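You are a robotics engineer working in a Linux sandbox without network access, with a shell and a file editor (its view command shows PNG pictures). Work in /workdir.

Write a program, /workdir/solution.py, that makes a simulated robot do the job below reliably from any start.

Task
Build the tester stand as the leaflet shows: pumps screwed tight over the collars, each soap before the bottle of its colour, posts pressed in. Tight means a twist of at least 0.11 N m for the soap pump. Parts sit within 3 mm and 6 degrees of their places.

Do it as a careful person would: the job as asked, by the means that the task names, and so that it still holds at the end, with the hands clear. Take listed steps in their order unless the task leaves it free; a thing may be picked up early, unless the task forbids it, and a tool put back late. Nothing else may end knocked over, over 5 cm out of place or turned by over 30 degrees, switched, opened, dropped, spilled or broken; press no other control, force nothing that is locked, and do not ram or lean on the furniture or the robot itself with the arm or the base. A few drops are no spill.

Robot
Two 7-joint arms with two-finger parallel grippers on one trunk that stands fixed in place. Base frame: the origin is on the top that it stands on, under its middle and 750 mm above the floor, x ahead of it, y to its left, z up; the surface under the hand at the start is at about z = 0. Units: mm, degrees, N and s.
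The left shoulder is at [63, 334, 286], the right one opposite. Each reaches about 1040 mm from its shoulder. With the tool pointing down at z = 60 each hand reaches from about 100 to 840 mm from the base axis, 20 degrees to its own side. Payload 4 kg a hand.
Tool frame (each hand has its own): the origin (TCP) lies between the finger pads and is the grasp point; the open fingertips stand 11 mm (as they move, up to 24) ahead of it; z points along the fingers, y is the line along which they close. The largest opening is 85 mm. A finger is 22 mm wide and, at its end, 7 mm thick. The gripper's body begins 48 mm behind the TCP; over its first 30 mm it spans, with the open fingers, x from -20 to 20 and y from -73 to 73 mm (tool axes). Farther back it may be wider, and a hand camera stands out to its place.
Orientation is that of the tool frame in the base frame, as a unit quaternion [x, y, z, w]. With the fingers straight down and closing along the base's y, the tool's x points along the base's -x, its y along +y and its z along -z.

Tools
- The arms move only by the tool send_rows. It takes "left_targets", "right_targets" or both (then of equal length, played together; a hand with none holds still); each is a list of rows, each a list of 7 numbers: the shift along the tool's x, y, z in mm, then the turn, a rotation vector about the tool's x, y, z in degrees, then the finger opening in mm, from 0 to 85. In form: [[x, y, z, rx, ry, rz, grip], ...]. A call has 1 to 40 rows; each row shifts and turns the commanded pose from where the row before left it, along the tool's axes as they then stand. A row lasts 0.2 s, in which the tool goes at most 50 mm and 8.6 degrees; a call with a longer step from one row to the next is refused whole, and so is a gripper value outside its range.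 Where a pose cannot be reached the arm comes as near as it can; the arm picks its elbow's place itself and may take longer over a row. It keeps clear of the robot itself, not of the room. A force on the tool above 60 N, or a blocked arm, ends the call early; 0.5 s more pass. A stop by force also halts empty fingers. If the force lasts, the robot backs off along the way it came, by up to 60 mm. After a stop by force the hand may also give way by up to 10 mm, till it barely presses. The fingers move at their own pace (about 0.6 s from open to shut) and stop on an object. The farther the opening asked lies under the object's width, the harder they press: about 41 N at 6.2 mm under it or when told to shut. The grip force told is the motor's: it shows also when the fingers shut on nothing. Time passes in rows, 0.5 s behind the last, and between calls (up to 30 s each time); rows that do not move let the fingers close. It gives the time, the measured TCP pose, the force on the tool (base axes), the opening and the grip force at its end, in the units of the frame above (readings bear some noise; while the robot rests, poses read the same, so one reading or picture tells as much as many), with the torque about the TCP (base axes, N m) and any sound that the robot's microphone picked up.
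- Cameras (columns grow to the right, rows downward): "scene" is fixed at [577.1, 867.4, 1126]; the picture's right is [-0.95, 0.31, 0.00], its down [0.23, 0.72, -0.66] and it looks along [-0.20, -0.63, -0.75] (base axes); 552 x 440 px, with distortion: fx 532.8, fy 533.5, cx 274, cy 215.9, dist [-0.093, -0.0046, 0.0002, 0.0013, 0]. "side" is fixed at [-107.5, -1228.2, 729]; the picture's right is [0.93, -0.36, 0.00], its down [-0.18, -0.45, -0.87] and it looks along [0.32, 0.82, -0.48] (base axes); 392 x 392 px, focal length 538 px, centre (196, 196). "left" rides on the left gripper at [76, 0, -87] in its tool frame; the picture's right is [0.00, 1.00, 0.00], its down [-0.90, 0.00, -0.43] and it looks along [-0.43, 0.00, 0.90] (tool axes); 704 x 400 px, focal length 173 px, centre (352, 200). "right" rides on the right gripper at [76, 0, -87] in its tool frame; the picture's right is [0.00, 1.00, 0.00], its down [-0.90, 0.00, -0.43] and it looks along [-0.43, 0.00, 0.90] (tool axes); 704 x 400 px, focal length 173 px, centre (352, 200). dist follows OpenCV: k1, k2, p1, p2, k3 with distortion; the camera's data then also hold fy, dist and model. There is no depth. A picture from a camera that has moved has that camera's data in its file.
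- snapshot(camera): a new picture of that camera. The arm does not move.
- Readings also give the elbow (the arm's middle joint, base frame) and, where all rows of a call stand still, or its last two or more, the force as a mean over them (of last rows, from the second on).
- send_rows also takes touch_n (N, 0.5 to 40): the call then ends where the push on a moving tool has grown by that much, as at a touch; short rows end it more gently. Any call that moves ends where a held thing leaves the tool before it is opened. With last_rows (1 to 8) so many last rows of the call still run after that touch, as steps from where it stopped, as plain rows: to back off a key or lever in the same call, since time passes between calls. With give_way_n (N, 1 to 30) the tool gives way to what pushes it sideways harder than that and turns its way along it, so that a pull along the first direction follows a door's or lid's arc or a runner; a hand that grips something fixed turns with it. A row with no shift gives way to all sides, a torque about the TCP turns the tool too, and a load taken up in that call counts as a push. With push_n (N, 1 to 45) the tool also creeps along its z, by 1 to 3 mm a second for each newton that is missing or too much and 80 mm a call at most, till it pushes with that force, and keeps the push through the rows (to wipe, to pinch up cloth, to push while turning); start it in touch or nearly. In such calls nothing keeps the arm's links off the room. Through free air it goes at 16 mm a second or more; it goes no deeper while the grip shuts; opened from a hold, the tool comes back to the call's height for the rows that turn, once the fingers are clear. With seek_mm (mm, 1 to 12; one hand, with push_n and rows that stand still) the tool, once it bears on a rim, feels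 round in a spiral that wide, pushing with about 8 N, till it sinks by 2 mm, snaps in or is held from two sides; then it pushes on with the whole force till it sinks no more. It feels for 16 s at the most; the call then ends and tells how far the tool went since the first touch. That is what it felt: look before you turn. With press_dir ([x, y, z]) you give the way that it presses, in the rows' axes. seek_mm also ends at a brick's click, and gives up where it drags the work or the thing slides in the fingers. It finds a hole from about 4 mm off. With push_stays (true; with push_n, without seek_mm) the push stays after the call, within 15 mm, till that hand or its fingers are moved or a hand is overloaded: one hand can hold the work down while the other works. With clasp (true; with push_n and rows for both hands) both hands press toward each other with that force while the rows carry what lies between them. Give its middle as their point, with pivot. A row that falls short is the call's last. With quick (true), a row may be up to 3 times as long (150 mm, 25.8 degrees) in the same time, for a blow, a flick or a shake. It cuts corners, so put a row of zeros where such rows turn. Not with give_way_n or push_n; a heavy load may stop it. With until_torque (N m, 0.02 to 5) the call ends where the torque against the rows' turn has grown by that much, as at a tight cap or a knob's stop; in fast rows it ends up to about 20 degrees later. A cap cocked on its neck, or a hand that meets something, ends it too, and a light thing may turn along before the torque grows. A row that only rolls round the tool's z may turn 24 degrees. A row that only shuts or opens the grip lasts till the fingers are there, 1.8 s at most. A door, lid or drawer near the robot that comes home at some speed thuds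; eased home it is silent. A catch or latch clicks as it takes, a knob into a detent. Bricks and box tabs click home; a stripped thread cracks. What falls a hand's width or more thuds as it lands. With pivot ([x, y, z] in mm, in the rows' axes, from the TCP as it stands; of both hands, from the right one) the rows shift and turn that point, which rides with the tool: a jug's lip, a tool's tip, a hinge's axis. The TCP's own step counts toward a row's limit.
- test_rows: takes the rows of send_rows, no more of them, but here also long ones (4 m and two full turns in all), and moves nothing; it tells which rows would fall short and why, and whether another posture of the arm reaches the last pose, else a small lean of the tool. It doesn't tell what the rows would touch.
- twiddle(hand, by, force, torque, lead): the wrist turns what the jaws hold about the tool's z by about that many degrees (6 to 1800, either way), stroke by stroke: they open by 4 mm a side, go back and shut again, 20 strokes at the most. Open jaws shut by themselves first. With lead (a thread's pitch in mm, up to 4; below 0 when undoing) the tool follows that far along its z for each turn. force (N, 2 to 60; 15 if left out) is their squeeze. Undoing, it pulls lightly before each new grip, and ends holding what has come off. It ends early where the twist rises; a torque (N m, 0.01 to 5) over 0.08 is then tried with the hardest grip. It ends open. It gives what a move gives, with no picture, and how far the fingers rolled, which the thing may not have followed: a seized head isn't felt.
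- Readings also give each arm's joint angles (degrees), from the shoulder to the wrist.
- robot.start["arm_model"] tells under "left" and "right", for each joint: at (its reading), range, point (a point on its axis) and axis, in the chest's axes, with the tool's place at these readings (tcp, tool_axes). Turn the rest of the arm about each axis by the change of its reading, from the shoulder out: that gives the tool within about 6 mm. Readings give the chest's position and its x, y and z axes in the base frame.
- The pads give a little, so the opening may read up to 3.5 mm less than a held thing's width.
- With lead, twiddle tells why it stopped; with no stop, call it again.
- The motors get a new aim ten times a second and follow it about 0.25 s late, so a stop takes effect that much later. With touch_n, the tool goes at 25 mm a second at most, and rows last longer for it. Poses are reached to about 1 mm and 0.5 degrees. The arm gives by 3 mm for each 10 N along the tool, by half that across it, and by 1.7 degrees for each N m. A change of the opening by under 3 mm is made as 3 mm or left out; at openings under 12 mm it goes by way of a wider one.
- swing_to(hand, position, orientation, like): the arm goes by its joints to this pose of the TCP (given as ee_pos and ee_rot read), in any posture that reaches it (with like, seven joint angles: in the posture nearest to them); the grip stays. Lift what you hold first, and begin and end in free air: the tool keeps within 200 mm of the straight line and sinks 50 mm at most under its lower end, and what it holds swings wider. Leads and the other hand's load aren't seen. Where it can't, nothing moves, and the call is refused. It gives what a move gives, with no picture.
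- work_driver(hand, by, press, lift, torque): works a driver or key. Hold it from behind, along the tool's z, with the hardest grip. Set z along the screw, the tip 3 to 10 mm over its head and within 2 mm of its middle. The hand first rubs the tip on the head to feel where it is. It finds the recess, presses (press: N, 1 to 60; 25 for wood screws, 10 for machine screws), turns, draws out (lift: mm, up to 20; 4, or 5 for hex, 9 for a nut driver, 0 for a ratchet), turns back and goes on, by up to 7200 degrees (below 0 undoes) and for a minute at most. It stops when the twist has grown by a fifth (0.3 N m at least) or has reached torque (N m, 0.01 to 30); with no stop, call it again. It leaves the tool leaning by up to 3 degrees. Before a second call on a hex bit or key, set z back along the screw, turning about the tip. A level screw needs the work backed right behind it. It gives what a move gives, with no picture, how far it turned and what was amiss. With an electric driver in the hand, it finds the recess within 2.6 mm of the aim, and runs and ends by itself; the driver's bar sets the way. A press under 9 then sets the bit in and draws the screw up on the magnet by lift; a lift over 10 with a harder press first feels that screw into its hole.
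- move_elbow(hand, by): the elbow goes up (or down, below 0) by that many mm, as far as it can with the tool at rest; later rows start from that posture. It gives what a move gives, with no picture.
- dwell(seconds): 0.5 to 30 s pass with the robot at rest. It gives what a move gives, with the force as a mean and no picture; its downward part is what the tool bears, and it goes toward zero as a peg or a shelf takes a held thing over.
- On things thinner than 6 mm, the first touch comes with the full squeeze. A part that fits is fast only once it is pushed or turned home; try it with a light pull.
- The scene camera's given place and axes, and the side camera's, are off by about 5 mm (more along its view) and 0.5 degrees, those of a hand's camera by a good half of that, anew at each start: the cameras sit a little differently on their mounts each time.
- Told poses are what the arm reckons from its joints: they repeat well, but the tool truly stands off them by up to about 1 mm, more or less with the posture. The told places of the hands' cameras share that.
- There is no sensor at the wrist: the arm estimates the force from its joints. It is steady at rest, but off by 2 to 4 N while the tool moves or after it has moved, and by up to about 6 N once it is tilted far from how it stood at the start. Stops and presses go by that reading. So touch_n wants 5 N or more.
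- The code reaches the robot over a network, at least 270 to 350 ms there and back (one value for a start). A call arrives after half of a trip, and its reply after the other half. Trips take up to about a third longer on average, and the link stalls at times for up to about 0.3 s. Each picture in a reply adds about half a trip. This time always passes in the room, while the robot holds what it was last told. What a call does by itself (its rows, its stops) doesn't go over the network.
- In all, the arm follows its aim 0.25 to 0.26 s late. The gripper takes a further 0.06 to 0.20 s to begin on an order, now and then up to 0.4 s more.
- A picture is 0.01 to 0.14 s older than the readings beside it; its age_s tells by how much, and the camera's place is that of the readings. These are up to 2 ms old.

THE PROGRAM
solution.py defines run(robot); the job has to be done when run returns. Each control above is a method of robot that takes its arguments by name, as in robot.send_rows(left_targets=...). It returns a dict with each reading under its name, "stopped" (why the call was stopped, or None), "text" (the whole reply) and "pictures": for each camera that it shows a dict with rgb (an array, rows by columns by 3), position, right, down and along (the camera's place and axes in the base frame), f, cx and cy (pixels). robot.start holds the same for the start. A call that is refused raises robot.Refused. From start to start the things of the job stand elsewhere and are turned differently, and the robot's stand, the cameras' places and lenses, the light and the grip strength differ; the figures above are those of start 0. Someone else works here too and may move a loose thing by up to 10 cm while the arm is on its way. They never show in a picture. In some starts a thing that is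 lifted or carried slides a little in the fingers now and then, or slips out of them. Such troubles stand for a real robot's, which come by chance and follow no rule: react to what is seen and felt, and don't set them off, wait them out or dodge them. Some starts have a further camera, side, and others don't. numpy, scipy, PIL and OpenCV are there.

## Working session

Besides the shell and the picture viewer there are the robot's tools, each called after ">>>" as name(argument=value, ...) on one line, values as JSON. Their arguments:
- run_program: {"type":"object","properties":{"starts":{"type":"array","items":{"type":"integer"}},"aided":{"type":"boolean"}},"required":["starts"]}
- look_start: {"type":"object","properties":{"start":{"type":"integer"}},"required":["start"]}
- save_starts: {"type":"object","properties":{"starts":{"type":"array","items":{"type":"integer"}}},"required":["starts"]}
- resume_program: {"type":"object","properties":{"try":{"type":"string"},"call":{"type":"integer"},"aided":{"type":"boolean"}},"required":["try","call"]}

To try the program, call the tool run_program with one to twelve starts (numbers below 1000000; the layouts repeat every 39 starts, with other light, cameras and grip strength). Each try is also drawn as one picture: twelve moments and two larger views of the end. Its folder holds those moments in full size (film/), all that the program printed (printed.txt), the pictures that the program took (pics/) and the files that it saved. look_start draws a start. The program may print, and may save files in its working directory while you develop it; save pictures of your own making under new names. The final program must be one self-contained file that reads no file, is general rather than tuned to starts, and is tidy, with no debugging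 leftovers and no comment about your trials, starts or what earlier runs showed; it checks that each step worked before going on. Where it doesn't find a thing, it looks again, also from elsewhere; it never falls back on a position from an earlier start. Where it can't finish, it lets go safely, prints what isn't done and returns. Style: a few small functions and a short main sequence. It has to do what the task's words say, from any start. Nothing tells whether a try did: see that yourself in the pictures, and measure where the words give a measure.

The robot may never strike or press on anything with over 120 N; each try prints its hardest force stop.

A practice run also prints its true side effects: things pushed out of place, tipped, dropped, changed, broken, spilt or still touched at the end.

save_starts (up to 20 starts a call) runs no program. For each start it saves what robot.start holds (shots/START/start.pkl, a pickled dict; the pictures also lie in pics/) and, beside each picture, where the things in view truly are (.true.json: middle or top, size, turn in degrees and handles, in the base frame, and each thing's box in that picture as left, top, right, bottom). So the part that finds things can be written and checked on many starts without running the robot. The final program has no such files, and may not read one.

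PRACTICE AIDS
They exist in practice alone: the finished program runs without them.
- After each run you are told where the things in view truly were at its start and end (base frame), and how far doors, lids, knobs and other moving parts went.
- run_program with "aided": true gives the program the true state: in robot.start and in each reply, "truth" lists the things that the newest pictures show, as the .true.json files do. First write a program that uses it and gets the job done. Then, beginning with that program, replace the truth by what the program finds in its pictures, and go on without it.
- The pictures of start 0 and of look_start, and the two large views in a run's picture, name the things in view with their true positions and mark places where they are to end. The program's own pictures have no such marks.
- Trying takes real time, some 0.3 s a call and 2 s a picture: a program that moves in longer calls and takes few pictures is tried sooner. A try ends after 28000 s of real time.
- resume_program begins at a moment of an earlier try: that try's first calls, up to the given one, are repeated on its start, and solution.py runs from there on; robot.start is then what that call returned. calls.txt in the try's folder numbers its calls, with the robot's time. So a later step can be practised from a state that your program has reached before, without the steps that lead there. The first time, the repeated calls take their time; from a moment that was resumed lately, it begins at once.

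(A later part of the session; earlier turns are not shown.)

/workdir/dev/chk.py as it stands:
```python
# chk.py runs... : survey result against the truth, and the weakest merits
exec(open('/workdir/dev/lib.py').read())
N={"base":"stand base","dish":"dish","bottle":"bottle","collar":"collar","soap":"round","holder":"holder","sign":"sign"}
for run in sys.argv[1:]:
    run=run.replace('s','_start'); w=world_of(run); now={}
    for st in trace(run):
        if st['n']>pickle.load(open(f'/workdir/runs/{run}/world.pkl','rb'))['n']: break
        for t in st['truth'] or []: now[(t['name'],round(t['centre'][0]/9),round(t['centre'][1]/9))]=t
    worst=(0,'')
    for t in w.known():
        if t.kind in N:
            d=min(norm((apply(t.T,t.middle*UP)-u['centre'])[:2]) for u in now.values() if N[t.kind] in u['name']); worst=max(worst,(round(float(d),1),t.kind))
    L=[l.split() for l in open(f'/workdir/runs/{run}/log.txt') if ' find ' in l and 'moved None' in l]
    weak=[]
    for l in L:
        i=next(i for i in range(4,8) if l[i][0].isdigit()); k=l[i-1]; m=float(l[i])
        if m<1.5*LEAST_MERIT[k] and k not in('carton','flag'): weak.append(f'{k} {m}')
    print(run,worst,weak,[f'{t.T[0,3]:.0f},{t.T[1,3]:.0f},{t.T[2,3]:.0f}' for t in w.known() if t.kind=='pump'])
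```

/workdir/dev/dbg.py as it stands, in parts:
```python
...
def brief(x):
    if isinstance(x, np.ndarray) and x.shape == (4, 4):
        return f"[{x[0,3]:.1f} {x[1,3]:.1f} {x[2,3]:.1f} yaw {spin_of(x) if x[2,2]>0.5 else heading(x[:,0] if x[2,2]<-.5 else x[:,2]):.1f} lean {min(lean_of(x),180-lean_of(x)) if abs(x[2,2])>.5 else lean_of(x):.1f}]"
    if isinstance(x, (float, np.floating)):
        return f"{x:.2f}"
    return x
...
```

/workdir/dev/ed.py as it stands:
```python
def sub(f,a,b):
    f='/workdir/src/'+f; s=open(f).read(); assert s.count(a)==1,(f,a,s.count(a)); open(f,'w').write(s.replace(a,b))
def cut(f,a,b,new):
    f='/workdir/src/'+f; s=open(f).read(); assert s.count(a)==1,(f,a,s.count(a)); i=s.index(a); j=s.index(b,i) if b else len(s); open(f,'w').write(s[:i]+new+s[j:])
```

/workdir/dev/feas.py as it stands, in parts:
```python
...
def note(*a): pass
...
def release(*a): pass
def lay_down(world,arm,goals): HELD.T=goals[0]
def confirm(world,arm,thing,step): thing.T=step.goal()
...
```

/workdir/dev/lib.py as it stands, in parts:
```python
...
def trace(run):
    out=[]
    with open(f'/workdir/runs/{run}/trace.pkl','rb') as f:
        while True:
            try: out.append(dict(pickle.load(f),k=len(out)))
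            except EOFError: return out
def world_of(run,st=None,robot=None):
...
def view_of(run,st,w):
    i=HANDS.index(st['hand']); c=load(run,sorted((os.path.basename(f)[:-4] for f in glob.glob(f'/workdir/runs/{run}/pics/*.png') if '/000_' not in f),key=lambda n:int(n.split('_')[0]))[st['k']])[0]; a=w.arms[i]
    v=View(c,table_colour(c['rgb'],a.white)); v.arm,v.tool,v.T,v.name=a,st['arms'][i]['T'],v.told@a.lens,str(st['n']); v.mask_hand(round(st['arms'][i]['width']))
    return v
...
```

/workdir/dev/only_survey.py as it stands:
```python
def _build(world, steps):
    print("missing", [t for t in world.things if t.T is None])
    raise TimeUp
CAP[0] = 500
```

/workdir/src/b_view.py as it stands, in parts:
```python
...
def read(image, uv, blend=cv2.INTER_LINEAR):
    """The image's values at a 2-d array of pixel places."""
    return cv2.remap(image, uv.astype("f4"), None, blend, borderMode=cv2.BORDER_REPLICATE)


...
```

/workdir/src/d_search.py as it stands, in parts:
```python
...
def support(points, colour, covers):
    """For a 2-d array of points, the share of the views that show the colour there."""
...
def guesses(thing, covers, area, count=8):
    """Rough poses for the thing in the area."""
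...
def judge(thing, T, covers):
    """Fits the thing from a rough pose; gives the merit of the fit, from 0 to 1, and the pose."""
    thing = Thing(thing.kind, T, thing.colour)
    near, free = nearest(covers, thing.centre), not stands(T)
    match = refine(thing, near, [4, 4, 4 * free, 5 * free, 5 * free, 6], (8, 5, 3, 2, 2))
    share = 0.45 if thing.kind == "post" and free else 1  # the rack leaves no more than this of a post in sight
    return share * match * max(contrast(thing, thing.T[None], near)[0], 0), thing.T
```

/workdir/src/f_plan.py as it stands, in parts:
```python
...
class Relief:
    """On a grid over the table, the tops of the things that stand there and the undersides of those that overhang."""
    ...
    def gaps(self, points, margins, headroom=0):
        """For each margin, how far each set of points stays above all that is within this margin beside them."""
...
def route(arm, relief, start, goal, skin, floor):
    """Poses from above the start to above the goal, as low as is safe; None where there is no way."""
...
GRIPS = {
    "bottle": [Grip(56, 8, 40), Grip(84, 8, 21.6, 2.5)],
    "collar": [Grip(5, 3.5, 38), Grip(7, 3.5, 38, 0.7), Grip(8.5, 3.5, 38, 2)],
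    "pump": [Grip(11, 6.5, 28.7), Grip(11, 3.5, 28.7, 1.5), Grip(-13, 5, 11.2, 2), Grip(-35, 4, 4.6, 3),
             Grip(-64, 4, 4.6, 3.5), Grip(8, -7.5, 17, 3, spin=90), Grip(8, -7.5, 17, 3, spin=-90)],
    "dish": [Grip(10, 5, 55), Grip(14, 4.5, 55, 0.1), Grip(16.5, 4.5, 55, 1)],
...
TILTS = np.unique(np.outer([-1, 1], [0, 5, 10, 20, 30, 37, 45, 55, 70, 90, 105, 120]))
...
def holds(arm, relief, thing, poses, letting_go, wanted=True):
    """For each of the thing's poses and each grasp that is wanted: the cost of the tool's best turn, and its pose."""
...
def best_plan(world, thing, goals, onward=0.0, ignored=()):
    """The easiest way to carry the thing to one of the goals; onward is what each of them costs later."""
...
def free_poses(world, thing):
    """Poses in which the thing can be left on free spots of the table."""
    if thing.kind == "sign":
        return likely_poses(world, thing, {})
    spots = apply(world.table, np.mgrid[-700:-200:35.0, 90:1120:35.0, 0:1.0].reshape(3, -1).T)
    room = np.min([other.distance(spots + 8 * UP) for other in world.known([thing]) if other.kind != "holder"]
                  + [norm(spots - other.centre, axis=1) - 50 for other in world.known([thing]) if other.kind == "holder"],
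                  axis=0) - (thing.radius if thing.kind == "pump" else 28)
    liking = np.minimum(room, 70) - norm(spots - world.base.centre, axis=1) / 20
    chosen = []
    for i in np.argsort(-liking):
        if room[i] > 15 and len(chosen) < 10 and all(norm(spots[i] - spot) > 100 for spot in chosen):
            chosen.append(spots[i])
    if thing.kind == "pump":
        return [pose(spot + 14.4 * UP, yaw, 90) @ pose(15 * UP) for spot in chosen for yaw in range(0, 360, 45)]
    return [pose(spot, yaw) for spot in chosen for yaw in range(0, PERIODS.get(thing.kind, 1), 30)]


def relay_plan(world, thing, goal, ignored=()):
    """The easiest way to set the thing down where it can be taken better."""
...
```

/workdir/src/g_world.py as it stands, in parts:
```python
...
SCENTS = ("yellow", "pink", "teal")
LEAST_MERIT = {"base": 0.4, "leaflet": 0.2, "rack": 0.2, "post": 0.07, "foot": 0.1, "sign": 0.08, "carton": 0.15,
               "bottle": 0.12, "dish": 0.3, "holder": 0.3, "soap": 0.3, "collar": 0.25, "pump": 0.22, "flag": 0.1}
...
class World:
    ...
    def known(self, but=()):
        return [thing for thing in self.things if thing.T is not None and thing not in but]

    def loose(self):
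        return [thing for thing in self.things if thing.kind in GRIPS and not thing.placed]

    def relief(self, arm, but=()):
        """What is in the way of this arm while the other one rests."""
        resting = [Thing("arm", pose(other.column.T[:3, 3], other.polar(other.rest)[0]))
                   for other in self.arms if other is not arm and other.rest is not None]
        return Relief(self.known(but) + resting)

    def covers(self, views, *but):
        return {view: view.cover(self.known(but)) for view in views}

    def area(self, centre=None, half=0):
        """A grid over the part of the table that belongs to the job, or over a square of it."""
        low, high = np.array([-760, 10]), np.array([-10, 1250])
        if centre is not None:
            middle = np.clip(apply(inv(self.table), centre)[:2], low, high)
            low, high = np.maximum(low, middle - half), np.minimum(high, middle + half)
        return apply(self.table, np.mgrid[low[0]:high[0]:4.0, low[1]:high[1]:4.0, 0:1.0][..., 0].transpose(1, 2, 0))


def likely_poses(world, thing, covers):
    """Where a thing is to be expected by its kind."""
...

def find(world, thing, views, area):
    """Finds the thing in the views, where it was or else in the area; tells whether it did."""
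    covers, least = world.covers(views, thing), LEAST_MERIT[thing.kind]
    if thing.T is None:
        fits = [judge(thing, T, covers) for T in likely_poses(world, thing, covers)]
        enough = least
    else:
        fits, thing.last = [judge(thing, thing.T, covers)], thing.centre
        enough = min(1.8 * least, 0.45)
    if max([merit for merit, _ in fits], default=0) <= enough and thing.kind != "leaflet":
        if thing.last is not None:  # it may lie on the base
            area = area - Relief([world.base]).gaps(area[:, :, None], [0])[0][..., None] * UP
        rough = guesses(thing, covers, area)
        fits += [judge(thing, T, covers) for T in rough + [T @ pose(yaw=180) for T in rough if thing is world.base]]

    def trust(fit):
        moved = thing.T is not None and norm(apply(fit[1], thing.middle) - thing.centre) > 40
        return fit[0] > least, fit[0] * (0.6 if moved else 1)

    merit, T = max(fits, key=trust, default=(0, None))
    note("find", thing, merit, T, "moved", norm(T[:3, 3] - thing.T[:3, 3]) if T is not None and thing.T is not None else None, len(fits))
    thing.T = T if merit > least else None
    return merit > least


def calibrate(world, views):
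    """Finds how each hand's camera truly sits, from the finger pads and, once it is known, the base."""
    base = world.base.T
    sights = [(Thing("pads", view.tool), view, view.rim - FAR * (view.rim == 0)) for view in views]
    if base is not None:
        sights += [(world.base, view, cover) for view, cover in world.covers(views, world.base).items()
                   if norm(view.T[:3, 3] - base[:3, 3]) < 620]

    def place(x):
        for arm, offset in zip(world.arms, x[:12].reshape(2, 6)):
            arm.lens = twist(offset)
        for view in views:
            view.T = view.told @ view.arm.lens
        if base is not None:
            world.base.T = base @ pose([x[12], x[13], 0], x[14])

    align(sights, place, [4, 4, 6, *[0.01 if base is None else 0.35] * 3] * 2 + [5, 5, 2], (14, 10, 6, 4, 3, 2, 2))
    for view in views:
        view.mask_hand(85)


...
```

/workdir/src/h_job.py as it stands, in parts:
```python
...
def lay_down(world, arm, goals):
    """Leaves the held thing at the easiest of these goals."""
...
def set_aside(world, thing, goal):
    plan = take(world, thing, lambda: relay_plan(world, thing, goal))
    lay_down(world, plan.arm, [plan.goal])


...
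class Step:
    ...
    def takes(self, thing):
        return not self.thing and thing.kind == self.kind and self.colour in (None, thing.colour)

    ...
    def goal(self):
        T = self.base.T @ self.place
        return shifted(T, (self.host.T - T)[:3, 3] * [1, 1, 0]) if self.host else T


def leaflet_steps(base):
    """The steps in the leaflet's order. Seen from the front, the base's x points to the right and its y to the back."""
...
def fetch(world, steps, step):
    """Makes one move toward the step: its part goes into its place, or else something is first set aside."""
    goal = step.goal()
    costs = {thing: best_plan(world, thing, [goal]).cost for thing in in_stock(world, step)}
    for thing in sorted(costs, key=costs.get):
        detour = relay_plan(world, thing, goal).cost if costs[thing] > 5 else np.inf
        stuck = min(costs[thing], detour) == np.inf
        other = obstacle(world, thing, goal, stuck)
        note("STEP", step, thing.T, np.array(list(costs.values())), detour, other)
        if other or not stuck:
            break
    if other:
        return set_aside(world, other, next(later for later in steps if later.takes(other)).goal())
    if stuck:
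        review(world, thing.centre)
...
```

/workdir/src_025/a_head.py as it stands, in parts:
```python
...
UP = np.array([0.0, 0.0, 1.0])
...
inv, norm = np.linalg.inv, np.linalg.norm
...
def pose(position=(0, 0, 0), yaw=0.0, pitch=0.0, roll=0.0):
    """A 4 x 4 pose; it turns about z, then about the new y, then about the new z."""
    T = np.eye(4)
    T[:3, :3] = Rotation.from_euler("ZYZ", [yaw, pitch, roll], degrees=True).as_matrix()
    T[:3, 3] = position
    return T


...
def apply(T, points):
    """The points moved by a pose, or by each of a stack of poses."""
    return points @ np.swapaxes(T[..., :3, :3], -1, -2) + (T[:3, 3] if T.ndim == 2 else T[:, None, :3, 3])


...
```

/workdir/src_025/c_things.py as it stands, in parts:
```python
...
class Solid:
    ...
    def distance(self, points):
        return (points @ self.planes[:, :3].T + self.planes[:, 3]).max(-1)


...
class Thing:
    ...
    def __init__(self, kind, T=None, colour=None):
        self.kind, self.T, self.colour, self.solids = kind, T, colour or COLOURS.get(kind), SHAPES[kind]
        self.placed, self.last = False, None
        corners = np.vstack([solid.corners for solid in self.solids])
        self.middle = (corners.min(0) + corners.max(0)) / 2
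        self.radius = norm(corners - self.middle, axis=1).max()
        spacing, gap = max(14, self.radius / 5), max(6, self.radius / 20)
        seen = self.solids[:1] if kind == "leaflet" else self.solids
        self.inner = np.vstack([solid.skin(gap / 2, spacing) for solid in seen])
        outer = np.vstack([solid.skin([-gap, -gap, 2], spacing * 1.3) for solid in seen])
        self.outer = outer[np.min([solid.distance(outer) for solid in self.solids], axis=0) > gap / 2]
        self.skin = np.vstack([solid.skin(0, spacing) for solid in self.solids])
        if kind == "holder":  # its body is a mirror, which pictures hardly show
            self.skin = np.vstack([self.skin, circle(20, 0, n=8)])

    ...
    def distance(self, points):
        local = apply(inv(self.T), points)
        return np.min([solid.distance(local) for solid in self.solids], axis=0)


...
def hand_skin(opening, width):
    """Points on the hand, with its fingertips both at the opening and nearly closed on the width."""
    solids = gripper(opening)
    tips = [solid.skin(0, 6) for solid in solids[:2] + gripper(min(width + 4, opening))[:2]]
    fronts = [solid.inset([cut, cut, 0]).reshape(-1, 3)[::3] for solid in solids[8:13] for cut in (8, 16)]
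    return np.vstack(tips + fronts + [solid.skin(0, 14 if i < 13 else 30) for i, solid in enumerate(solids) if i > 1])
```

View /workdir/view/a.png

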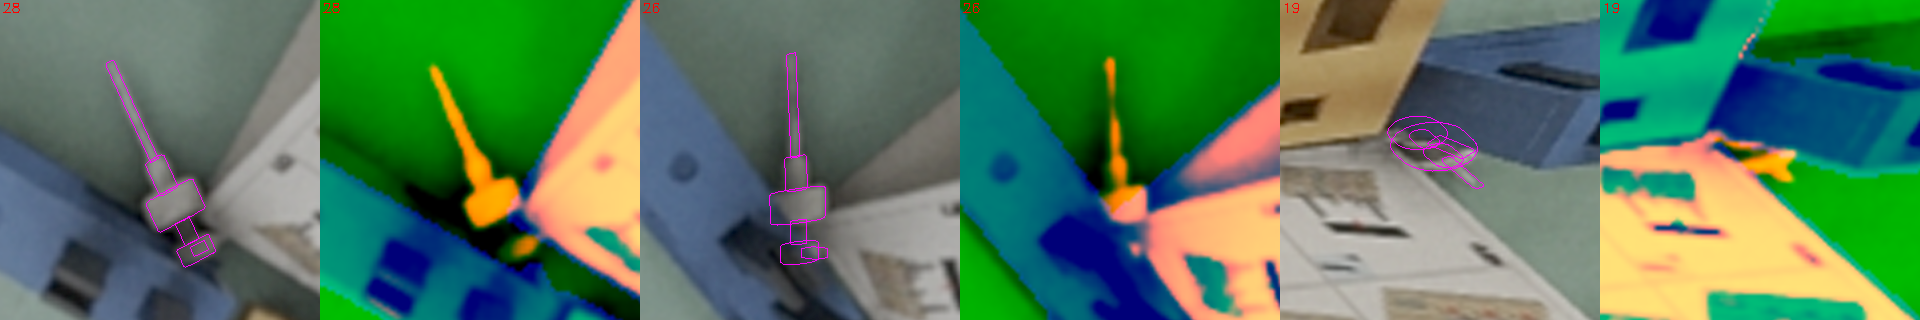

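```bash
cd /workdir; cat > dev/t34.py <<'E'
exec(open('/workdir/dev/lib.py').read())
run='026_start4'; w=world_of(run); tr=trace(run)[:10]; vs=[view_of(run,s,w) for s in tr]
p=[t for t in w.things if t.kind=='pump'][2]; p.T=None
cov=w.covers(vs,p); area=w.area(); thing=p
field = support(area + 14.4 * UP, thing.colour, cov).astype("f4")
width = np.clip(np.ptp(thing.solids[0].corners, axis=0)[:2].mean() / 2, 12, 100) / 4
blob = cv2.GaussianBlur(field, (0, 0), 0.6 * width) - 0.9 * cv2.GaussianBlur(field, (0, 0), 1.8 * width)
top = (blob == cv2.dilate(blob, np.ones((9, 9)))) & (blob > 0.03)
o=np.argsort(-blob[top])[:25]
print([(int(100*b),*apply(inv(w.table),q)[:2].astype(int).tolist()) for b,q in zip(blob[top][o],area[top][o])])
cv2.imwrite('/workdir/view/a.png',cv2.resize(np.uint8(field*255),None,fx=2.5,fy=2.5))
E
python3 dev/t34.py; cat > dev/t35.py <<'E'
exec(open('/workdir/dev/lib.py').read())
w=world_of('026_start0')
for a in w.arms: a.T=a.rest
steps=leaflet_steps(w.base)
for s in steps[:8]:
    t=next(t for t in w.loose() if s.takes(t) and not (t.kind=='pump' and t.T[1,3]<215)); t.T=s.goal(); t.placed=True; s.thing=t
p=next(t for t in w.loose() if t.kind=='pump'); goal=steps[8].goal(); w.active=w.arms[0]
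r=relay_plan(w,p,goal); print(r.cost,brief(r.goal)); p.T=r.goal
for arm in w.arms:
    rel=w.relief(arm,[p]); pc,picks=holds(arm,rel,p,[p.T],False); qc,puts=holds(arm,rel,p,[goal],True); c=(pc+qc)[0]
    for i in np.argsort(c)[:4]: print(arm.hand,c[i].round(1),pc[0,i].round(1),qc[0,i].round(1),GRIPS['pump'][i//len(TILTS)],TILTS[i%len(TILTS)],route(arm,rel,arm.T,picks[0,i],hand_skin(85,85),0) is not None,route(arm,rel,picks[0,i],puts[0,i],hand_skin(28.7,28.7),0) is not None)
print(best_plan(w,p,[goal]).cost)
E
python3 dev/t35.py
```

```text
[(46, -716, 10), (42, -196, 802), (40, -128, 1246), (40, -12, 10), (32, -499, 10), (31, -459, 10), (29, -592, 10), (20, -183, 10), (16, -384, 10), (15, -356, 10), (12, -576, 622), (12, -412, 1022), (11, -491, 794), (8, -700, 502), (8, -379, 1026), (8, -371, 1050), (7, -760, 518), (5, -412, 118), (5, -300, 10), (4, -79, 10), (3, -239, 153)]
6.309004776219166 [-15.0 -180.0 14.4 yaw 180.0 lean 90.0]
left 3.3 2.3 1.0 Grip(height=11, depth=6.5, width=28.7, price=0, yaw=0, spin=0) 30 False False
left 3.4 2.2 1.2 Grip(height=11, depth=6.5, width=28.7, price=0, yaw=0, spin=0) 37 False False
left 4.8 3.1 1.7 Grip(height=11, depth=3.5, width=28.7, price=1.5, yaw=0, spin=0) 30 False False
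left 4.9 3.0 1.9 Grip(height=11, depth=3.5, width=28.7, price=1.5, yaw=0, spin=0) 37 False False
right 6.1 3.3 2.7 Grip(height=11, depth=3.5, width=28.7, price=1.5, yaw=0, spin=0) 55 True True
right 7.7 2.8 4.8 Grip(height=11, depth=3.5, width=28.7, price=1.5, yaw=0, spin=0) 70 True True
right 8.2 3.1 5.1 Grip(height=11, depth=3.5, width=28.7, price=1.5, yaw=0, spin=0) -55 True True
right 9.3 2.7 6.6 Grip(height=11, depth=3.5, width=28.7, price=1.5, yaw=0, spin=0) -70 True True
6.49333711666355
```

View /workdir/view/a.png

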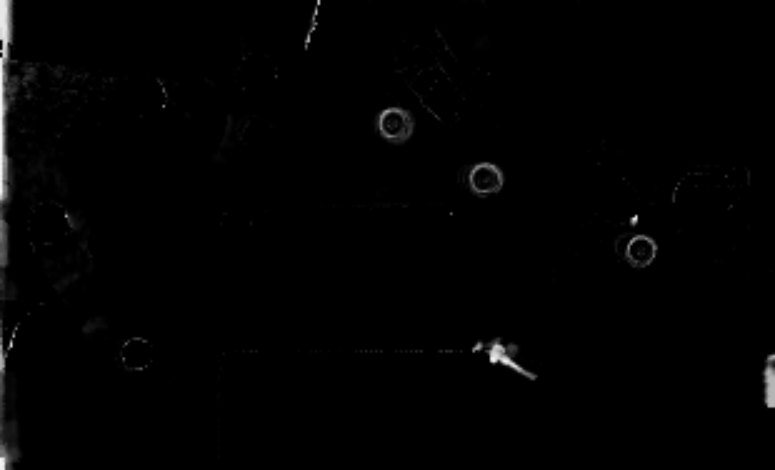

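```bash
cd /workdir; cat > /tmp/e.py <<'E'
exec(open('/workdir/dev/ed.py').read())
cut('g_world.py','def find(','def calibrate(','''def find(world, thing, views, area):
    """Finds the thing in the views, where it was or else in the area; tells whether it did."""
    covers, least = world.covers(views, thing), LEAST_MERIT[thing.kind]
    rough = likely_poses(world, thing, covers) if thing.T is None else [thing.T]
    fits = [(0, np.eye(4))] + [judge(thing, T, covers) for T in rough]
    if thing.T is not None:
        thing.last = thing.centre
    for count in (8, 14) if thing.kind != "leaflet" else ():
        if max(merit for merit, _ in fits) > min(1.8 * least, 0.45):
            break
        if thing.last is not None:  # it may lie on the base
            area = area * [1, 1, 0] - Relief([world.base]).gaps(area[:, :, None] * [1, 1, 0], [0])[0][..., None] * UP
        rough = guesses(thing, covers, area, count)
        rough += [T @ pose(yaw=180) for T in rough if thing is world.base]
        fits += [judge(thing, T, covers) for T in rough if world.on_table(apply(T, thing.middle))]

    def trust(fit):
        moved = thing.T is not None and norm(apply(fit[1], thing.middle) - thing.centre) > 40
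        return fit[0] > least, fit[0] * (0.6 if moved else 1)

    merit, T = max(fits, key=trust)
    note("find", thing, merit, T, "moved", norm(T[:3, 3] - thing.T[:3, 3]) if thing.T is not None else None, len(fits))
    thing.T = T if merit > least else None
    return merit > least


''')
sub('g_world.py','''        low, high = np.array([-760, 10]), np.array([-10, 1250])
''','''        low, high = np.array([-770, 25]), np.array([-15, 1230])
''')
sub('g_world.py','''    def area(self''','''    def on_table(self, point):
        x, y, _ = apply(inv(self.table), point)
        return -795 < x < -8 and y > 12

    def area(self''')
sub('g_world.py','"base": 0.4,','"base": 0.3,')
sub('f_plan.py','''    room = np.min([other.distance(spots + 8 * UP) for other in world.known([thing]) if other.kind != "holder"]
                  + [norm(spots - other.centre, axis=1) - 50 for other in world.known([thing]) if other.kind == "holder"],
                  axis=0) - (thing.radius if thing.kind == "pump" else 28)
''','''    spots = spots[spots[:, 0] > 80]  # both arms get to what is ahead of the mast
    room = np.min([other.distance(spots + z * UP) for other in world.known([thing]) for z in (8, 60)], axis=0)
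    room -= thing.radius if thing.kind == "pump" else 28
''')
sub('c_things.py','self.placed, self.last = False, None','self.placed, self.last, self.detours = False, None, 0')
sub('h_job.py','''        detour = relay_plan(world, thing, goal).cost if costs[thing] > 5 else np.inf
''','''        detour = relay_plan(world, thing, goal).cost + 3 * thing.detours if costs[thing] > 5 else np.inf
''')
sub('h_job.py','''    lay_down(world, plan.arm, [plan.goal])
''','''    thing.detours += 1
    lay_down(world, plan.arm, [plan.goal])
''')
E
python3 /tmp/e.py; sed -i 's/def lay_down(world,arm,goals): HELD.T=goals\[0\]/def lay_down(world,arm,goals): HELD.T=goals[0]/' dev/feas.py; ./build.sh dev/dbg.py dev/only_survey.py; python3 dev/feas.py 026s0
```

```text
1697 solution.py
026s0 cpu 57 left 0 pump@219,256 4.9r w29 h9 lean21 roll0 put70 | pump@507,320 5.0l w29 h9 lean8 roll0 put70 | pump@513,207 7.6l w29 h14 lean30 roll0 put30 relay | pump@116,474 8.0l w29 h8 lean53 roll0 put37
```

>>> run_program(starts=[4,23,24,25,26,27,28,29,30], aided=true)

```text
start 4: the program ran to its end; ended at 84 s after 28 calls; force stops 0; side effects: none; picture: runs/027_start4/film.png
truly, at the start (base frame, mm): tester stand base middle [335.0, 87.0, 18.0], turned -133.0 degrees; ginger tester bottle middle [600.0, 359.0, 46.0], turned 29.0 degrees; tester collar middle [631.0, 443.0, 5.0], turned 13.0 degrees; soap dish middle [-2.0, 206.0, 9.0], turned -55.0 degrees; round ginger soap middle [69.0, 138.0, 11.0], turned -20.0 degrees; lotus tester bottle middle [239.0, 389.0, 46.0], turned 166.0 degrees; tester collar middle [205.0, 306.0, 5.0], turned 77.0 degrees; soap dish middle [-69.0, -198.0, 9.0], turned 12.0 degrees; round lotus soap middle [178.0, -246.0, 11.0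], turned 39.0 degrees; seaweed tester bottle middle [447.0, 319.0, 46.0], turned -71.0 degrees; tester collar middle [371.0, 346.0, 5.0], turned -113.0 degrees; soap dish middle [-101.0, 55.0, 9.0], turned -120.0 degrees; round seaweed soap middle [149.0, 193.0, 11.0], turned -93.0 degrees; scent strip holder middle [111.0, -19.0, 37.0], turned -38.0 degrees; hand care sign middle [142.0, -138.0, 36.0], turned -156.0 degrees; soap pump middle [604.0, 161.0, 10.0], turned -67.0 degrees
truly, at the end (base frame, mm): tester stand base middle [335.0, 87.0, 18.0], turned -133.0 degrees; ginger tester bottle middle [600.0, 359.0, 46.0], turned 29.0 degrees; tester collar middle [631.0, 443.0, 5.0], turned 13.0 degrees; soap dish middle [-2.0, 206.0, 9.0], turned -55.0 degrees; round ginger soap middle [69.0, 138.0, 11.0], turned -20.0 degrees; lotus tester bottle middle [239.0, 389.0, 46.0], turned 166.0 degrees; tester collar middle [205.0, 306.0, 5.0], turned 77.0 degrees; soap dish middle [-69.0, -198.0, 9.0], turned 12.0 degrees; round lotus soap middle [178.0, -246.0, 11.0], turned 39.0 degrees; seaweed tester bottle middle [447.0, 319.0, 46.0], turned -71.0 degrees; tester collar middle [371.0, 346.0, 5.0], turned -113.0 degrees; soap dish middle [-101.0, 55.0, 9.0], turned -120.0 degrees; round seaweed soap middle [149.0, 193.0, 11.0], turned -93.0 degrees; scent strip holder middle [111.0, -19.0, 37.0], turned -38.0 degrees; hand care sign middle [142.0, -138.0, 36.0], turned -156.0 degrees; soap pump middle [604.0, 161.0, 10.0], turned -67.0 degrees
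missing [leaflet]
time up
{'t': 83.0, 'n': 28, 'pics': 10} 36

start 23: the program ran to its end; ended at 86 s after 28 calls; force stops 0; side effects: none; picture: runs/027_start23/film.png
truly, at the start (base frame, mm): tester stand base middle [424.0, -2.0, 18.0], turned -89.0 degrees; ginger tester bottle middle [208.0, 372.0, 46.0], turned 67.0 degrees; tester collar middle [97.0, 122.0, 5.0], turned -55.0 degrees; soap dish middle [148.0, 19.0, 9.0], turned -118.0 degrees; round ginger soap middle [333.0, -477.0, 11.0], turned 132.0 degrees; lotus tester bottle middle [379.0, 379.0, 46.0], turned 125.0 degrees; tester collar middle [238.0, 64.0, 5.0], turned -102.0 degrees; soap dish middle [129.0, -209.0, 9.0], turned -158.0 degrees; round lotus soap middle [423.0, -338.0, 11.0], turned 116.0 degrees; seaweed tester bottle middle [379.0, 238.0, 46.0], turned -113.0 degrees; tester collar middle [414.0, 309.0, 5.0], turned 14.0 degrees; soap dish middle [186.0, -353.0, 9.0], turned -84.0 degrees; round seaweed soap middle [230.0, -259.0, 11.0], turned 163.0 degrees; scent strip holder middle [182.0, -110.0, 37.0], turned 161.0 degrees; hand care sign middle [529.0, -366.0, 36.0], turned -108.0 degrees; soap pump middle [268.0, 204.0, 12.0], turned -143.0 degrees
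truly, at the end (base frame, mm): tester stand base middle [424.0, -2.0, 18.0], turned -89.0 degrees; ginger tester bottle middle [208.0, 372.0, 46.0], turned 67.0 degrees; tester collar middle [97.0, 122.0, 5.0], turned -55.0 degrees; soap dish middle [148.0, 19.0, 9.0], turned -118.0 degrees; round ginger soap middle [333.0, -477.0, 11.0], turned 132.0 degrees; lotus tester bottle middle [379.0, 379.0, 46.0], turned 125.0 degrees; tester collar middle [238.0, 64.0, 5.0], turned -102.0 degrees; soap dish middle [129.0, -209.0, 9.0], turned -158.0 degrees; round lotus soap middle [423.0, -338.0, 11.0], turned 116.0 degrees; seaweed tester bottle middle [379.0, 238.0, 46.0], turned -113.0 degrees; tester collar middle [414.0, 309.0, 5.0], turned 14.0 degrees; soap dish middle [186.0, -353.0, 9.0], turned -84.0 degrees; round seaweed soap middle [230.0, -259.0, 11.0], turned 163.0 degrees; scent strip holder middle [182.0, -110.0, 37.0], turned 161.0 degrees; hand care sign middle [529.0, -366.0, 36.0], turned -108.0 degrees; soap pump middle [268.0, 204.0, 12.0], turned -143.0 degrees
missing []
time up
{'t': 85.5, 'n': 28, 'pics': 10} 25

start 24: the program ran to its end; ended at 88 s after 28 calls; force stops 0; side effects: none; picture: runs/027_start24/film.png
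truly, at the start (base frame, mm): tester stand base middle [347.0, -3.0, 18.0], turned -87.0 degrees; ginger tester bottle middle [93.0, 116.0, 46.0], turned -178.0 degrees; tester collar middle [302.0, 402.0, 5.0], turned -150.0 degrees; soap dish middle [399.0, -488.0, 9.0], turned 11.0 degrees; round ginger soap middle [373.0, -289.0, 11.0], turned -162.0 degrees; lotus tester bottle middle [229.0, 412.0, 46.0], turned -36.0 degrees; tester collar middle [353.0, 300.0, 5.0], turned 95.0 degrees; soap dish middle [270.0, -383.0, 9.0], turned 63.0 degrees; round lotus soap middle [120.0, -110.0, 11.0], turned -10.0 degrees; seaweed tester bottle middle [182.0, 106.0, 46.0], turned -57.0 degrees; tester collar middle [275.0, 336.0, 5.0], turned -71.0 degrees; soap dish middle [96.0, -464.0, 9.0], turned 178.0 degrees; round seaweed soap middle [54.0, -198.0, 11.0], turned 146.0 degrees; scent strip holder middle [556.0, -288.0, 37.0], turned 115.0 degrees; hand care sign middle [478.0, -357.0, 36.0], turned -79.0 degrees; soap pump middle [348.0, 359.0, 12.0], turned -39.0 degrees
truly, at the end (base frame, mm): tester stand base middle [347.0, -3.0, 18.0], turned -87.0 degrees; ginger tester bottle middle [93.0, 116.0, 46.0], turned -178.0 degrees; tester collar middle [302.0, 402.0, 5.0], turned -150.0 degrees; soap dish middle [399.0, -488.0, 9.0], turned 11.0 degrees; round ginger soap middle [373.0, -289.0, 11.0], turned -162.0 degrees; lotus tester bottle middle [229.0, 412.0, 46.0], turned -36.0 degrees; tester collar middle [353.0, 300.0, 5.0], turned 95.0 degrees; soap dish middle [270.0, -383.0, 9.0], turned 63.0 degrees; round lotus soap middle [120.0, -110.0, 11.0], turned -10.0 degrees; seaweed tester bottle middle [182.0, 106.0, 46.0], turned -57.0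 degrees; tester collar middle [275.0, 336.0, 5.0], turned -71.0 degrees; soap dish middle [96.0, -464.0, 9.0], turned 178.0 degrees; round seaweed soap middle [54.0, -198.0, 11.0], turned 146.0 degrees; scent strip holder middle [556.0, -288.0, 37.0], turned 115.0 degrees; hand care sign middle [478.0, -357.0, 36.0], turned -79.0 degrees; soap pump middle [348.0, 359.0, 12.0], turned -39.0 degrees
missing []
time up
{'t': 87.6, 'n': 28, 'pics': 10} 24

start 25: the program ran to its end; ended at 85 s after 28 calls; force stops 0; side effects: none; picture: runs/027_start25/film.png
truly, at the start (base frame, mm): tester stand base middle [414.0, 133.0, 18.0], turned -88.0 degrees; ginger tester bottle middle [153.0, 414.0, 46.0], turned -123.0 degrees; tester collar middle [250.0, 201.0, 5.0], turned 79.0 degrees; soap dish middle [243.0, 79.0, 9.0], turned 101.0 degrees; round ginger soap middle [319.0, -73.0, 11.0], turned -137.0 degrees; lotus tester bottle middle [621.0, 411.0, 46.0], turned -72.0 degrees; tester collar middle [305.0, 560.0, 5.0], turned 89.0 degrees; soap dish middle [86.0, -147.0, 9.0], turned 152.0 degrees; round lotus soap middle [426.0, -71.0, 11.0], turned -68.0 degrees; seaweed tester bottle middle [411.0, 583.0, 46.0], turned 89.0 degrees; tester collar middle [217.0, 276.0, 5.0], turned 26.0 degrees; soap dish middle [259.0, -279.0, 9.0], turned 52.0 degrees; round seaweed soap middle [423.0, -215.0, 11.0], turned -15.0 degrees; scent strip holder middle [122.0, -7.0, 37.0], turned -112.0 degrees; hand care sign middle [525.0, -208.0, 36.0], turned -68.0 degrees; soap pump middle [361.0, 458.0, 12.0], turned 63.0 degrees
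truly, at the end (base frame, mm): tester stand base middle [414.0, 133.0, 18.0], turned -88.0 degrees; ginger tester bottle middle [153.0, 414.0, 46.0], turned -123.0 degrees; tester collar middle [250.0, 201.0, 5.0], turned 79.0 degrees; soap dish middle [243.0, 79.0, 9.0], turned 101.0 degrees; round ginger soap middle [319.0, -73.0, 11.0], turned -137.0 degrees; lotus tester bottle middle [621.0, 411.0, 46.0], turned -72.0 degrees; tester collar middle [305.0, 560.0, 5.0], turned 89.0 degrees; soap dish middle [86.0, -147.0, 9.0], turned 152.0 degrees; round lotus soap middle [426.0, -71.0, 11.0], turned -68.0 degrees; seaweed tester bottle middle [411.0, 583.0, 46.0], turned 89.0 degrees; tester collar middle [217.0, 276.0, 5.0], turned 26.0 degrees; soap dish middle [259.0, -279.0, 9.0], turned 52.0 degrees; round seaweed soap middle [423.0, -215.0, 11.0], turned -15.0 degrees; scent strip holder middle [122.0, -7.0, 37.0], turned -112.0 degrees; hand care sign middle [525.0, -208.0, 36.0], turned -68.0 degrees; soap pump middle [361.0, 458.0, 12.0], turned 63.0 degrees
missing []
time up
{'t': 84.3, 'n': 28, 'pics': 10} 23

start 26: the program ran to its end; ended at 86 s after 28 calls; force stops 0; side effects: none; picture: runs/027_start26/film.png
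truly, at the start (base frame, mm): tester stand base middle [350.0, 100.0, 18.0], turned -90.0 degrees; ginger tester bottle middle [77.0, 174.0, 46.0], turned -95.0 degrees; tester collar middle [307.0, 331.0, 5.0], turned 156.0 degrees; soap dish middle [128.0, 67.0, 9.0], turned -59.0 degrees; round ginger soap middle [445.0, -377.0, 11.0], turned 177.0 degrees; lotus tester bottle middle [290.0, 549.0, 46.0], turned -134.0 degrees; tester collar middle [163.0, 219.0, 5.0], turned -33.0 degrees; soap dish middle [229.0, -378.0, 9.0], turned 179.0 degrees; round lotus soap middle [353.0, -226.0, 11.0], turned -171.0 degrees; seaweed tester bottle middle [273.0, 406.0, 46.0], turned 70.0 degrees; tester collar middle [320.0, 473.0, 5.0], turned -165.0 degrees; soap dish middle [149.0, -252.0, 9.0], turned -108.0 degrees; round seaweed soap middle [348.0, -146.0, 11.0], turned -5.0 degrees; scent strip holder middle [206.0, -163.0, 37.0], turned 116.0 degrees; hand care sign middle [438.0, -204.0, 36.0], turned -99.0 degrees; soap pump middle [488.0, 574.0, 12.0], turned 94.0 degrees
truly, at the end (base frame, mm): tester stand base middle [350.0, 100.0, 18.0], turned -90.0 degrees; ginger tester bottle middle [77.0, 174.0, 46.0], turned -95.0 degrees; tester collar middle [307.0, 331.0, 5.0], turned 156.0 degrees; soap dish middle [128.0, 67.0, 9.0], turned -59.0 degrees; round ginger soap middle [445.0, -377.0, 11.0], turned 177.0 degrees; lotus tester bottle middle [290.0, 549.0, 46.0], turned -134.0 degrees; tester collar middle [163.0, 219.0, 5.0], turned -33.0 degrees; soap dish middle [229.0, -378.0, 9.0], turned 179.0 degrees; round lotus soap middle [353.0, -226.0, 11.0], turned -171.0 degrees; seaweed tester bottle middle [273.0, 406.0, 46.0], turned 70.0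 degrees; tester collar middle [320.0, 473.0, 5.0], turned -165.0 degrees; soap dish middle [149.0, -252.0, 9.0], turned -108.0 degrees; round seaweed soap middle [348.0, -146.0, 11.0], turned -5.0 degrees; scent strip holder middle [206.0, -163.0, 37.0], turned 116.0 degrees; hand care sign middle [438.0, -204.0, 36.0], turned -99.0 degrees; soap pump middle [488.0, 574.0, 12.0], turned 94.0 degrees
missing []
time up
{'t': 85.2, 'n': 28, 'pics': 10} 28

start 27: the program ran to its end; ended at 84 s after 28 calls; force stops 0; side effects: none; picture: runs/027_start27/film.png
truly, at the start (base frame, mm): tester stand base middle [359.0, 84.0, 18.0], turned -90.0 degrees; ginger tester bottle middle [611.0, 397.0, 46.0], turned 98.0 degrees; tester collar middle [166.0, 258.0, 5.0], turned 102.0 degrees; soap dish middle [326.0, -390.0, 9.0], turned -166.0 degrees; round ginger soap middle [202.0, -220.0, 11.0], turned -82.0 degrees; lotus tester bottle middle [153.0, 153.0, 46.0], turned -161.0 degrees; tester collar middle [349.0, 387.0, 5.0], turned 5.0 degrees; soap dish middle [217.0, -375.0, 9.0], turned 96.0 degrees; round lotus soap middle [317.0, -155.0, 11.0], turned 97.0 degrees; seaweed tester bottle middle [283.0, 363.0, 46.0], turned -117.0 degrees; tester collar middle [269.0, 437.0, 5.0], turned -38.0 degrees; soap dish middle [68.0, -201.0, 9.0], turned -60.0 degrees; round seaweed soap middle [289.0, -289.0, 11.0], turned 18.0 degrees; scent strip holder middle [172.0, -91.0, 37.0], turned 95.0 degrees; hand care sign middle [443.0, -225.0, 36.0], turned -89.0 degrees; soap pump middle [163.0, 482.0, 12.0], turned -129.0 degrees
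truly, at the end (base frame, mm): tester stand base middle [359.0, 84.0, 18.0], turned -90.0 degrees; ginger tester bottle middle [611.0, 397.0, 46.0], turned 98.0 degrees; tester collar middle [166.0, 258.0, 5.0], turned 102.0 degrees; soap dish middle [326.0, -390.0, 9.0], turned -166.0 degrees; round ginger soap middle [202.0, -220.0, 11.0], turned -82.0 degrees; lotus tester bottle middle [153.0, 153.0, 46.0], turned -161.0 degrees; tester collar middle [349.0, 387.0, 5.0], turned 5.0 degrees; soap dish middle [217.0, -375.0, 9.0], turned 96.0 degrees; round lotus soap middle [317.0, -155.0, 11.0], turned 97.0 degrees; seaweed tester bottle middle [283.0, 363.0, 46.0], turned -117.0 degrees; tester collar middle [269.0, 437.0, 5.0], turned -38.0 degrees; soap dish middle [68.0, -201.0, 9.0], turned -60.0 degrees; round seaweed soap middle [289.0, -289.0, 11.0], turned 18.0 degrees; scent strip holder middle [172.0, -91.0, 37.0], turned 95.0 degrees; hand care sign middle [443.0, -225.0, 36.0], turned -89.0 degrees; soap pump middle [163.0, 482.0, 12.0], turned -129.0 degrees
missing []
time up
{'t': 83.3, 'n': 28, 'pics': 10} 24

start 28: the program ran to its end; ended at 85 s after 28 calls; force stops 0; side effects: none; picture: runs/027_start28/film.png
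truly, at the start (base frame, mm): tester stand base middle [418.0, -152.0, 18.0], turned -91.0 degrees; ginger tester bottle middle [253.0, -101.0, 46.0], turned 8.0 degrees; tester collar middle [698.0, 145.0, 5.0], turned 133.0 degrees; soap dish middle [323.0, -637.0, 9.0], turned 36.0 degrees; round ginger soap middle [277.0, -510.0, 11.0], turned -113.0 degrees; lotus tester bottle middle [164.0, 54.0, 46.0], turned -144.0 degrees; tester collar middle [433.0, 235.0, 5.0], turned -101.0 degrees; soap dish middle [567.0, -537.0, 9.0], turned -154.0 degrees; round lotus soap middle [574.0, -412.0, 11.0], turned 7.0 degrees; seaweed tester bottle middle [113.0, 198.0, 46.0], turned 39.0 degrees; tester collar middle [333.0, 59.0, 5.0], turned -1.0 degrees; soap dish middle [383.0, -544.0, 9.0], turned -154.0 degrees; round seaweed soap middle [398.0, -360.0, 11.0], turned -61.0 degrees; scent strip holder middle [255.0, -219.0, 37.0], turned 10.0 degrees; hand care sign middle [478.0, -456.0, 36.0], turned -94.0 degrees; soap pump middle [338.0, 173.0, 12.0], turned -148.0 degrees
truly, at the end (base frame, mm): tester stand base middle [418.0, -152.0, 18.0], turned -91.0 degrees; ginger tester bottle middle [253.0, -101.0, 46.0], turned 8.0 degrees; tester collar middle [698.0, 145.0, 5.0], turned 133.0 degrees; soap dish middle [323.0, -637.0, 9.0], turned 36.0 degrees; round ginger soap middle [277.0, -510.0, 11.0], turned -113.0 degrees; lotus tester bottle middle [164.0, 54.0, 46.0], turned -144.0 degrees; tester collar middle [433.0, 235.0, 5.0], turned -101.0 degrees; soap dish middle [567.0, -537.0, 9.0], turned -154.0 degrees; round lotus soap middle [574.0, -412.0, 11.0], turned 7.0 degrees; seaweed tester bottle middle [113.0, 198.0, 46.0], turned 39.0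 degrees; tester collar middle [333.0, 59.0, 5.0], turned -1.0 degrees; soap dish middle [383.0, -544.0, 9.0], turned -154.0 degrees; round seaweed soap middle [398.0, -360.0, 11.0], turned -61.0 degrees; scent strip holder middle [255.0, -219.0, 37.0], turned 10.0 degrees; hand care sign middle [478.0, -456.0, 36.0], turned -94.0 degrees; soap pump middle [338.0, 173.0, 12.0], turned -148.0 degrees
missing []
time up
{'t': 84.3, 'n': 28, 'pics': 10} 24

start 29: the program ran to its end; ended at 87 s after 28 calls; force stops 0; side effects: none; picture: runs/027_start29/film.png
truly, at the start (base frame, mm): tester stand base middle [405.0, -45.0, 18.0], turned -92.0 degrees; ginger tester bottle middle [592.0, 353.0, 46.0], turned -25.0 degrees; tester collar middle [380.0, 216.0, 5.0], turned -93.0 degrees; soap dish middle [396.0, -352.0, 9.0], turned -64.0 degrees; round ginger soap middle [599.0, -400.0, 11.0], turned -144.0 degrees; lotus tester bottle middle [358.0, 388.0, 46.0], turned 6.0 degrees; tester collar middle [171.0, 221.0, 5.0], turned -164.0 degrees; soap dish middle [394.0, -477.0, 9.0], turned 11.0 degrees; round lotus soap middle [360.0, -258.0, 11.0], turned 54.0 degrees; seaweed tester bottle middle [150.0, 101.0, 46.0], turned -137.0 degrees; tester collar middle [220.0, 392.0, 5.0], turned -112.0 degrees; soap dish middle [306.0, -553.0, 9.0], turned 154.0 degrees; round seaweed soap middle [291.0, -253.0, 11.0], turned 24.0 degrees; scent strip holder middle [164.0, -158.0, 37.0], turned -13.0 degrees; hand care sign middle [522.0, -346.0, 36.0], turned -89.0 degrees; soap pump middle [502.0, 423.0, 68.0], turned -153.0 degrees
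truly, at the end (base frame, mm): tester stand base middle [405.0, -45.0, 18.0], turned -92.0 degrees; ginger tester bottle middle [592.0, 353.0, 46.0], turned -25.0 degrees; tester collar middle [380.0, 216.0, 5.0], turned -93.0 degrees; soap dish middle [396.0, -352.0, 9.0], turned -64.0 degrees; round ginger soap middle [599.0, -400.0, 11.0], turned -144.0 degrees; lotus tester bottle middle [358.0, 388.0, 46.0], turned 6.0 degrees; tester collar middle [171.0, 221.0, 5.0], turned -164.0 degrees; soap dish middle [394.0, -477.0, 9.0], turned 11.0 degrees; round lotus soap middle [360.0, -258.0, 11.0], turned 54.0 degrees; seaweed tester bottle middle [150.0, 101.0, 46.0], turned -137.0 degrees; tester collar middle [220.0, 392.0, 5.0], turned -112.0 degrees; soap dish middle [306.0, -553.0, 9.0], turned 154.0 degrees; round seaweed soap middle [291.0, -253.0, 11.0], turned 24.0 degrees; scent strip holder middle [164.0, -158.0, 37.0], turned -13.0 degrees; hand care sign middle [522.0, -346.0, 36.0], turned -89.0 degrees; soap pump middle [502.0, 423.0, 68.0], turned -153.0 degrees
missing []
time up
{'t': 86.8, 'n': 28, 'pics': 10} 28

start 30: the program ran to its end; ended at 88 s after 28 calls; force stops 0; side effects: none; picture: runs/027_start30/film.png
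truly, at the start (base frame, mm): tester stand base middle [355.0, -17.0, 18.0], turned -89.0 degrees; ginger tester bottle middle [349.0, 458.0, 46.0], turned 136.0 degrees; tester collar middle [182.0, 65.0, 5.0], turned -18.0 degrees; soap dish middle [150.0, -50.0, 9.0], turned 98.0 degrees; round ginger soap middle [242.0, -436.0, 11.0], turned 94.0 degrees; lotus tester bottle middle [297.0, 382.0, 46.0], turned 54.0 degrees; tester collar middle [315.0, 240.0, 5.0], turned 132.0 degrees; soap dish middle [313.0, -271.0, 9.0], turned -148.0 degrees; round lotus soap middle [410.0, -404.0, 11.0], turned -57.0 degrees; seaweed tester bottle middle [86.0, 126.0, 46.0], turned -148.0 degrees; tester collar middle [201.0, 423.0, 5.0], turned -61.0 degrees; soap dish middle [317.0, -386.0, 9.0], turned -165.0 degrees; round seaweed soap middle [646.0, -289.0, 11.0], turned -112.0 degrees; scent strip holder middle [399.0, -228.0, 37.0], turned -18.0 degrees; hand care sign middle [465.0, -320.0, 36.0], turned -90.0 degrees; soap pump middle [280.0, 280.0, 17.0], turned -144.0 degrees
truly, at the end (base frame, mm): tester stand base middle [355.0, -17.0, 18.0], turned -89.0 degrees; ginger tester bottle middle [349.0, 458.0, 46.0], turned 136.0 degrees; tester collar middle [182.0, 65.0, 5.0], turned -18.0 degrees; soap dish middle [150.0, -50.0, 9.0], turned 98.0 degrees; round ginger soap middle [242.0, -436.0, 11.0], turned 94.0 degrees; lotus tester bottle middle [297.0, 382.0, 46.0], turned 54.0 degrees; tester collar middle [315.0, 240.0, 5.0], turned 132.0 degrees; soap dish middle [313.0, -271.0, 9.0], turned -148.0 degrees; round lotus soap middle [410.0, -404.0, 11.0], turned -57.0 degrees; seaweed tester bottle middle [86.0, 126.0, 46.0], turned -148.0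 degrees; tester collar middle [201.0, 423.0, 5.0], turned -61.0 degrees; soap dish middle [317.0, -386.0, 9.0], turned -165.0 degrees; round seaweed soap middle [646.0, -289.0, 11.0], turned -112.0 degrees; scent strip holder middle [399.0, -228.0, 37.0], turned -18.0 degrees; hand care sign middle [465.0, -320.0, 36.0], turned -90.0 degrees; soap pump middle [280.0, 280.0, 17.0], turned -144.0 degrees
missing []
time up
{'t': 87.5, 'n': 28, 'pics': 10} 25
```

```bash
cd /workdir; python3 dev/chk.py 027s{4,23,24,25,26,27,28,29,30}; (python3 dev/feas.py 027s{4,23,24,25,26} > /tmp/f1 2>&1 & python3 dev/feas.py 027s{27,28,29,30} > /tmp/f2 2>&1; wait; cat /tmp/f1 /tmp/f2)
```

```text
027_start4 (5.5, 'dish') ['leaflet 0.02'] ['506,504,17', '555,449,15', '590,162,17']
027_start23 (2.2, 'dish') [] ['262,218,16', '171,206,15', '336,498,15']
027_start24 (2.8, 'dish') [] ['330,247,15', '342,343,15', '258,259,15']
027_start25 (2.4, 'dish') [] ['377,455,16', '292,282,29', '270,608,17']
027_start26 (1.7, 'collar') [] ['571,510,17', '505,579,15', '309,373,14']
027_start27 (2.5, 'dish') [] ['516,473,17', '154,495,15', '197,412,15']
027_start28 (2.2, 'holder') [] ['555,194,19', '297,235,16', '325,184,17']
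027_start29 (2.7, 'holder') [] ['263,231,16', '148,246,16', '506,423,85']
027_start30 (1.5, 'bottle') [] ['540,417,16', '193,299,14', '292,269,14']
pump at [38, 19]: no hand gets at the pump
027s4 cpu 29 left 11 
027s23 cpu 35 left 0 pump@262,218 5.1r w29 h11 lean1 roll0 put0 relay | pump@171,206 5.4r w29 h13 lean13 roll0 put15 relay | pump@336,498 8.6r w17 h8 lean36 roll0 put0 relay
027s24 cpu 27 left 0 pump@330,247 5.6r w29 h11 lean1 roll0 put0 relay
027s25 cpu 31 left 0 pump@270,608 5.3l w29 h11 lean0 roll0 put0 relay | pump@377,455 5.5l w29 h11 lean1 roll0 put0 relay
027s26 cpu 33 left 0 pump@309,373 5.9r w29 h9 lean16 roll12 put20 relay | pump@571,510 5.5l w29 h11 lean11 roll0 put0 relay | pump@505,579 5.1l w29 h11 lean1 roll0 put0 relay
027s27 cpu 24 left 0 pump@154,495 5.0l w29 h6 lean46 roll0 put45 | pump@197,412 5.0l w29 h6 lean45 roll0 put45
027s28 cpu 33 left 0 pump@325,184 7.5l w11 h-12 lean15 roll0 put15 relay | pump@297,235 5.1r w29 h9 lean20 roll0 put70 | pump@555,194 8.9l w17 h8 lean14 roll8 put0 relay
027s29 cpu 28 left 0 pump@148,246 8.7r w17 h8 lean24 roll2 put0 relay | pump@263,231 4.8l w29 h6 lean53 roll0 put37
027s30 cpu 28 left 0 pump@292,269 6.6r w29 h11 lean1 roll0 put0 relay | pump@193,299 5.7r w29 h13 lean14 roll0 put15 relay
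```

```bash
cd /workdir; cat > dev/t36.py <<'E'
exec(open('/workdir/dev/lib.py').read())
run,x,y=sys.argv[1].replace('s','_start'),float(sys.argv[2]),float(sys.argv[3])
w=world_of(run)
p=min([t for t in w.known() if t.kind=='pump'],key=lambda t:norm(t.T[:2,3]-[x,y]))
for t in w.loose():
    if t is not p and t.kind in('bottle','collar','pump'): t.T=None
print(brief(p.T))
for arm in w.arms:
    arm.T=arm.rest; rel=w.relief(arm,[p])
    c,T=holds(arm,rel,p,[p.T],False)
    for i in np.argsort(c[0])[:6]:
        if c[0,i]<np.inf: print(arm.hand,c[0,i].round(1),GRIPS['pump'][i//len(TILTS)][:3],TILTS[i%len(TILTS)],'roll',np.degrees(np.arcsin(T[0,i][2,1])).round(),'route',route(arm,rel,arm.T,T[0,i],hand_skin(85,85),0) is not None,route(arm,rel,arm.T,T[0,i],hand_skin(15,15),0) is not None)
print(relay_plan(w,p,leaflet_steps(w.base)[8].goal()).cost)
E
python3 dev/t36.py 027s4 590 162
```

```text
[589.8 162.0 16.6 yaw -168.6 lean 78.3]
left 5.9 (-35, 4, 4.6) 105 roll -0.0 route False True
left 6.4 (-35, 4, 4.6) -105 roll -0.0 route True True
inf
```

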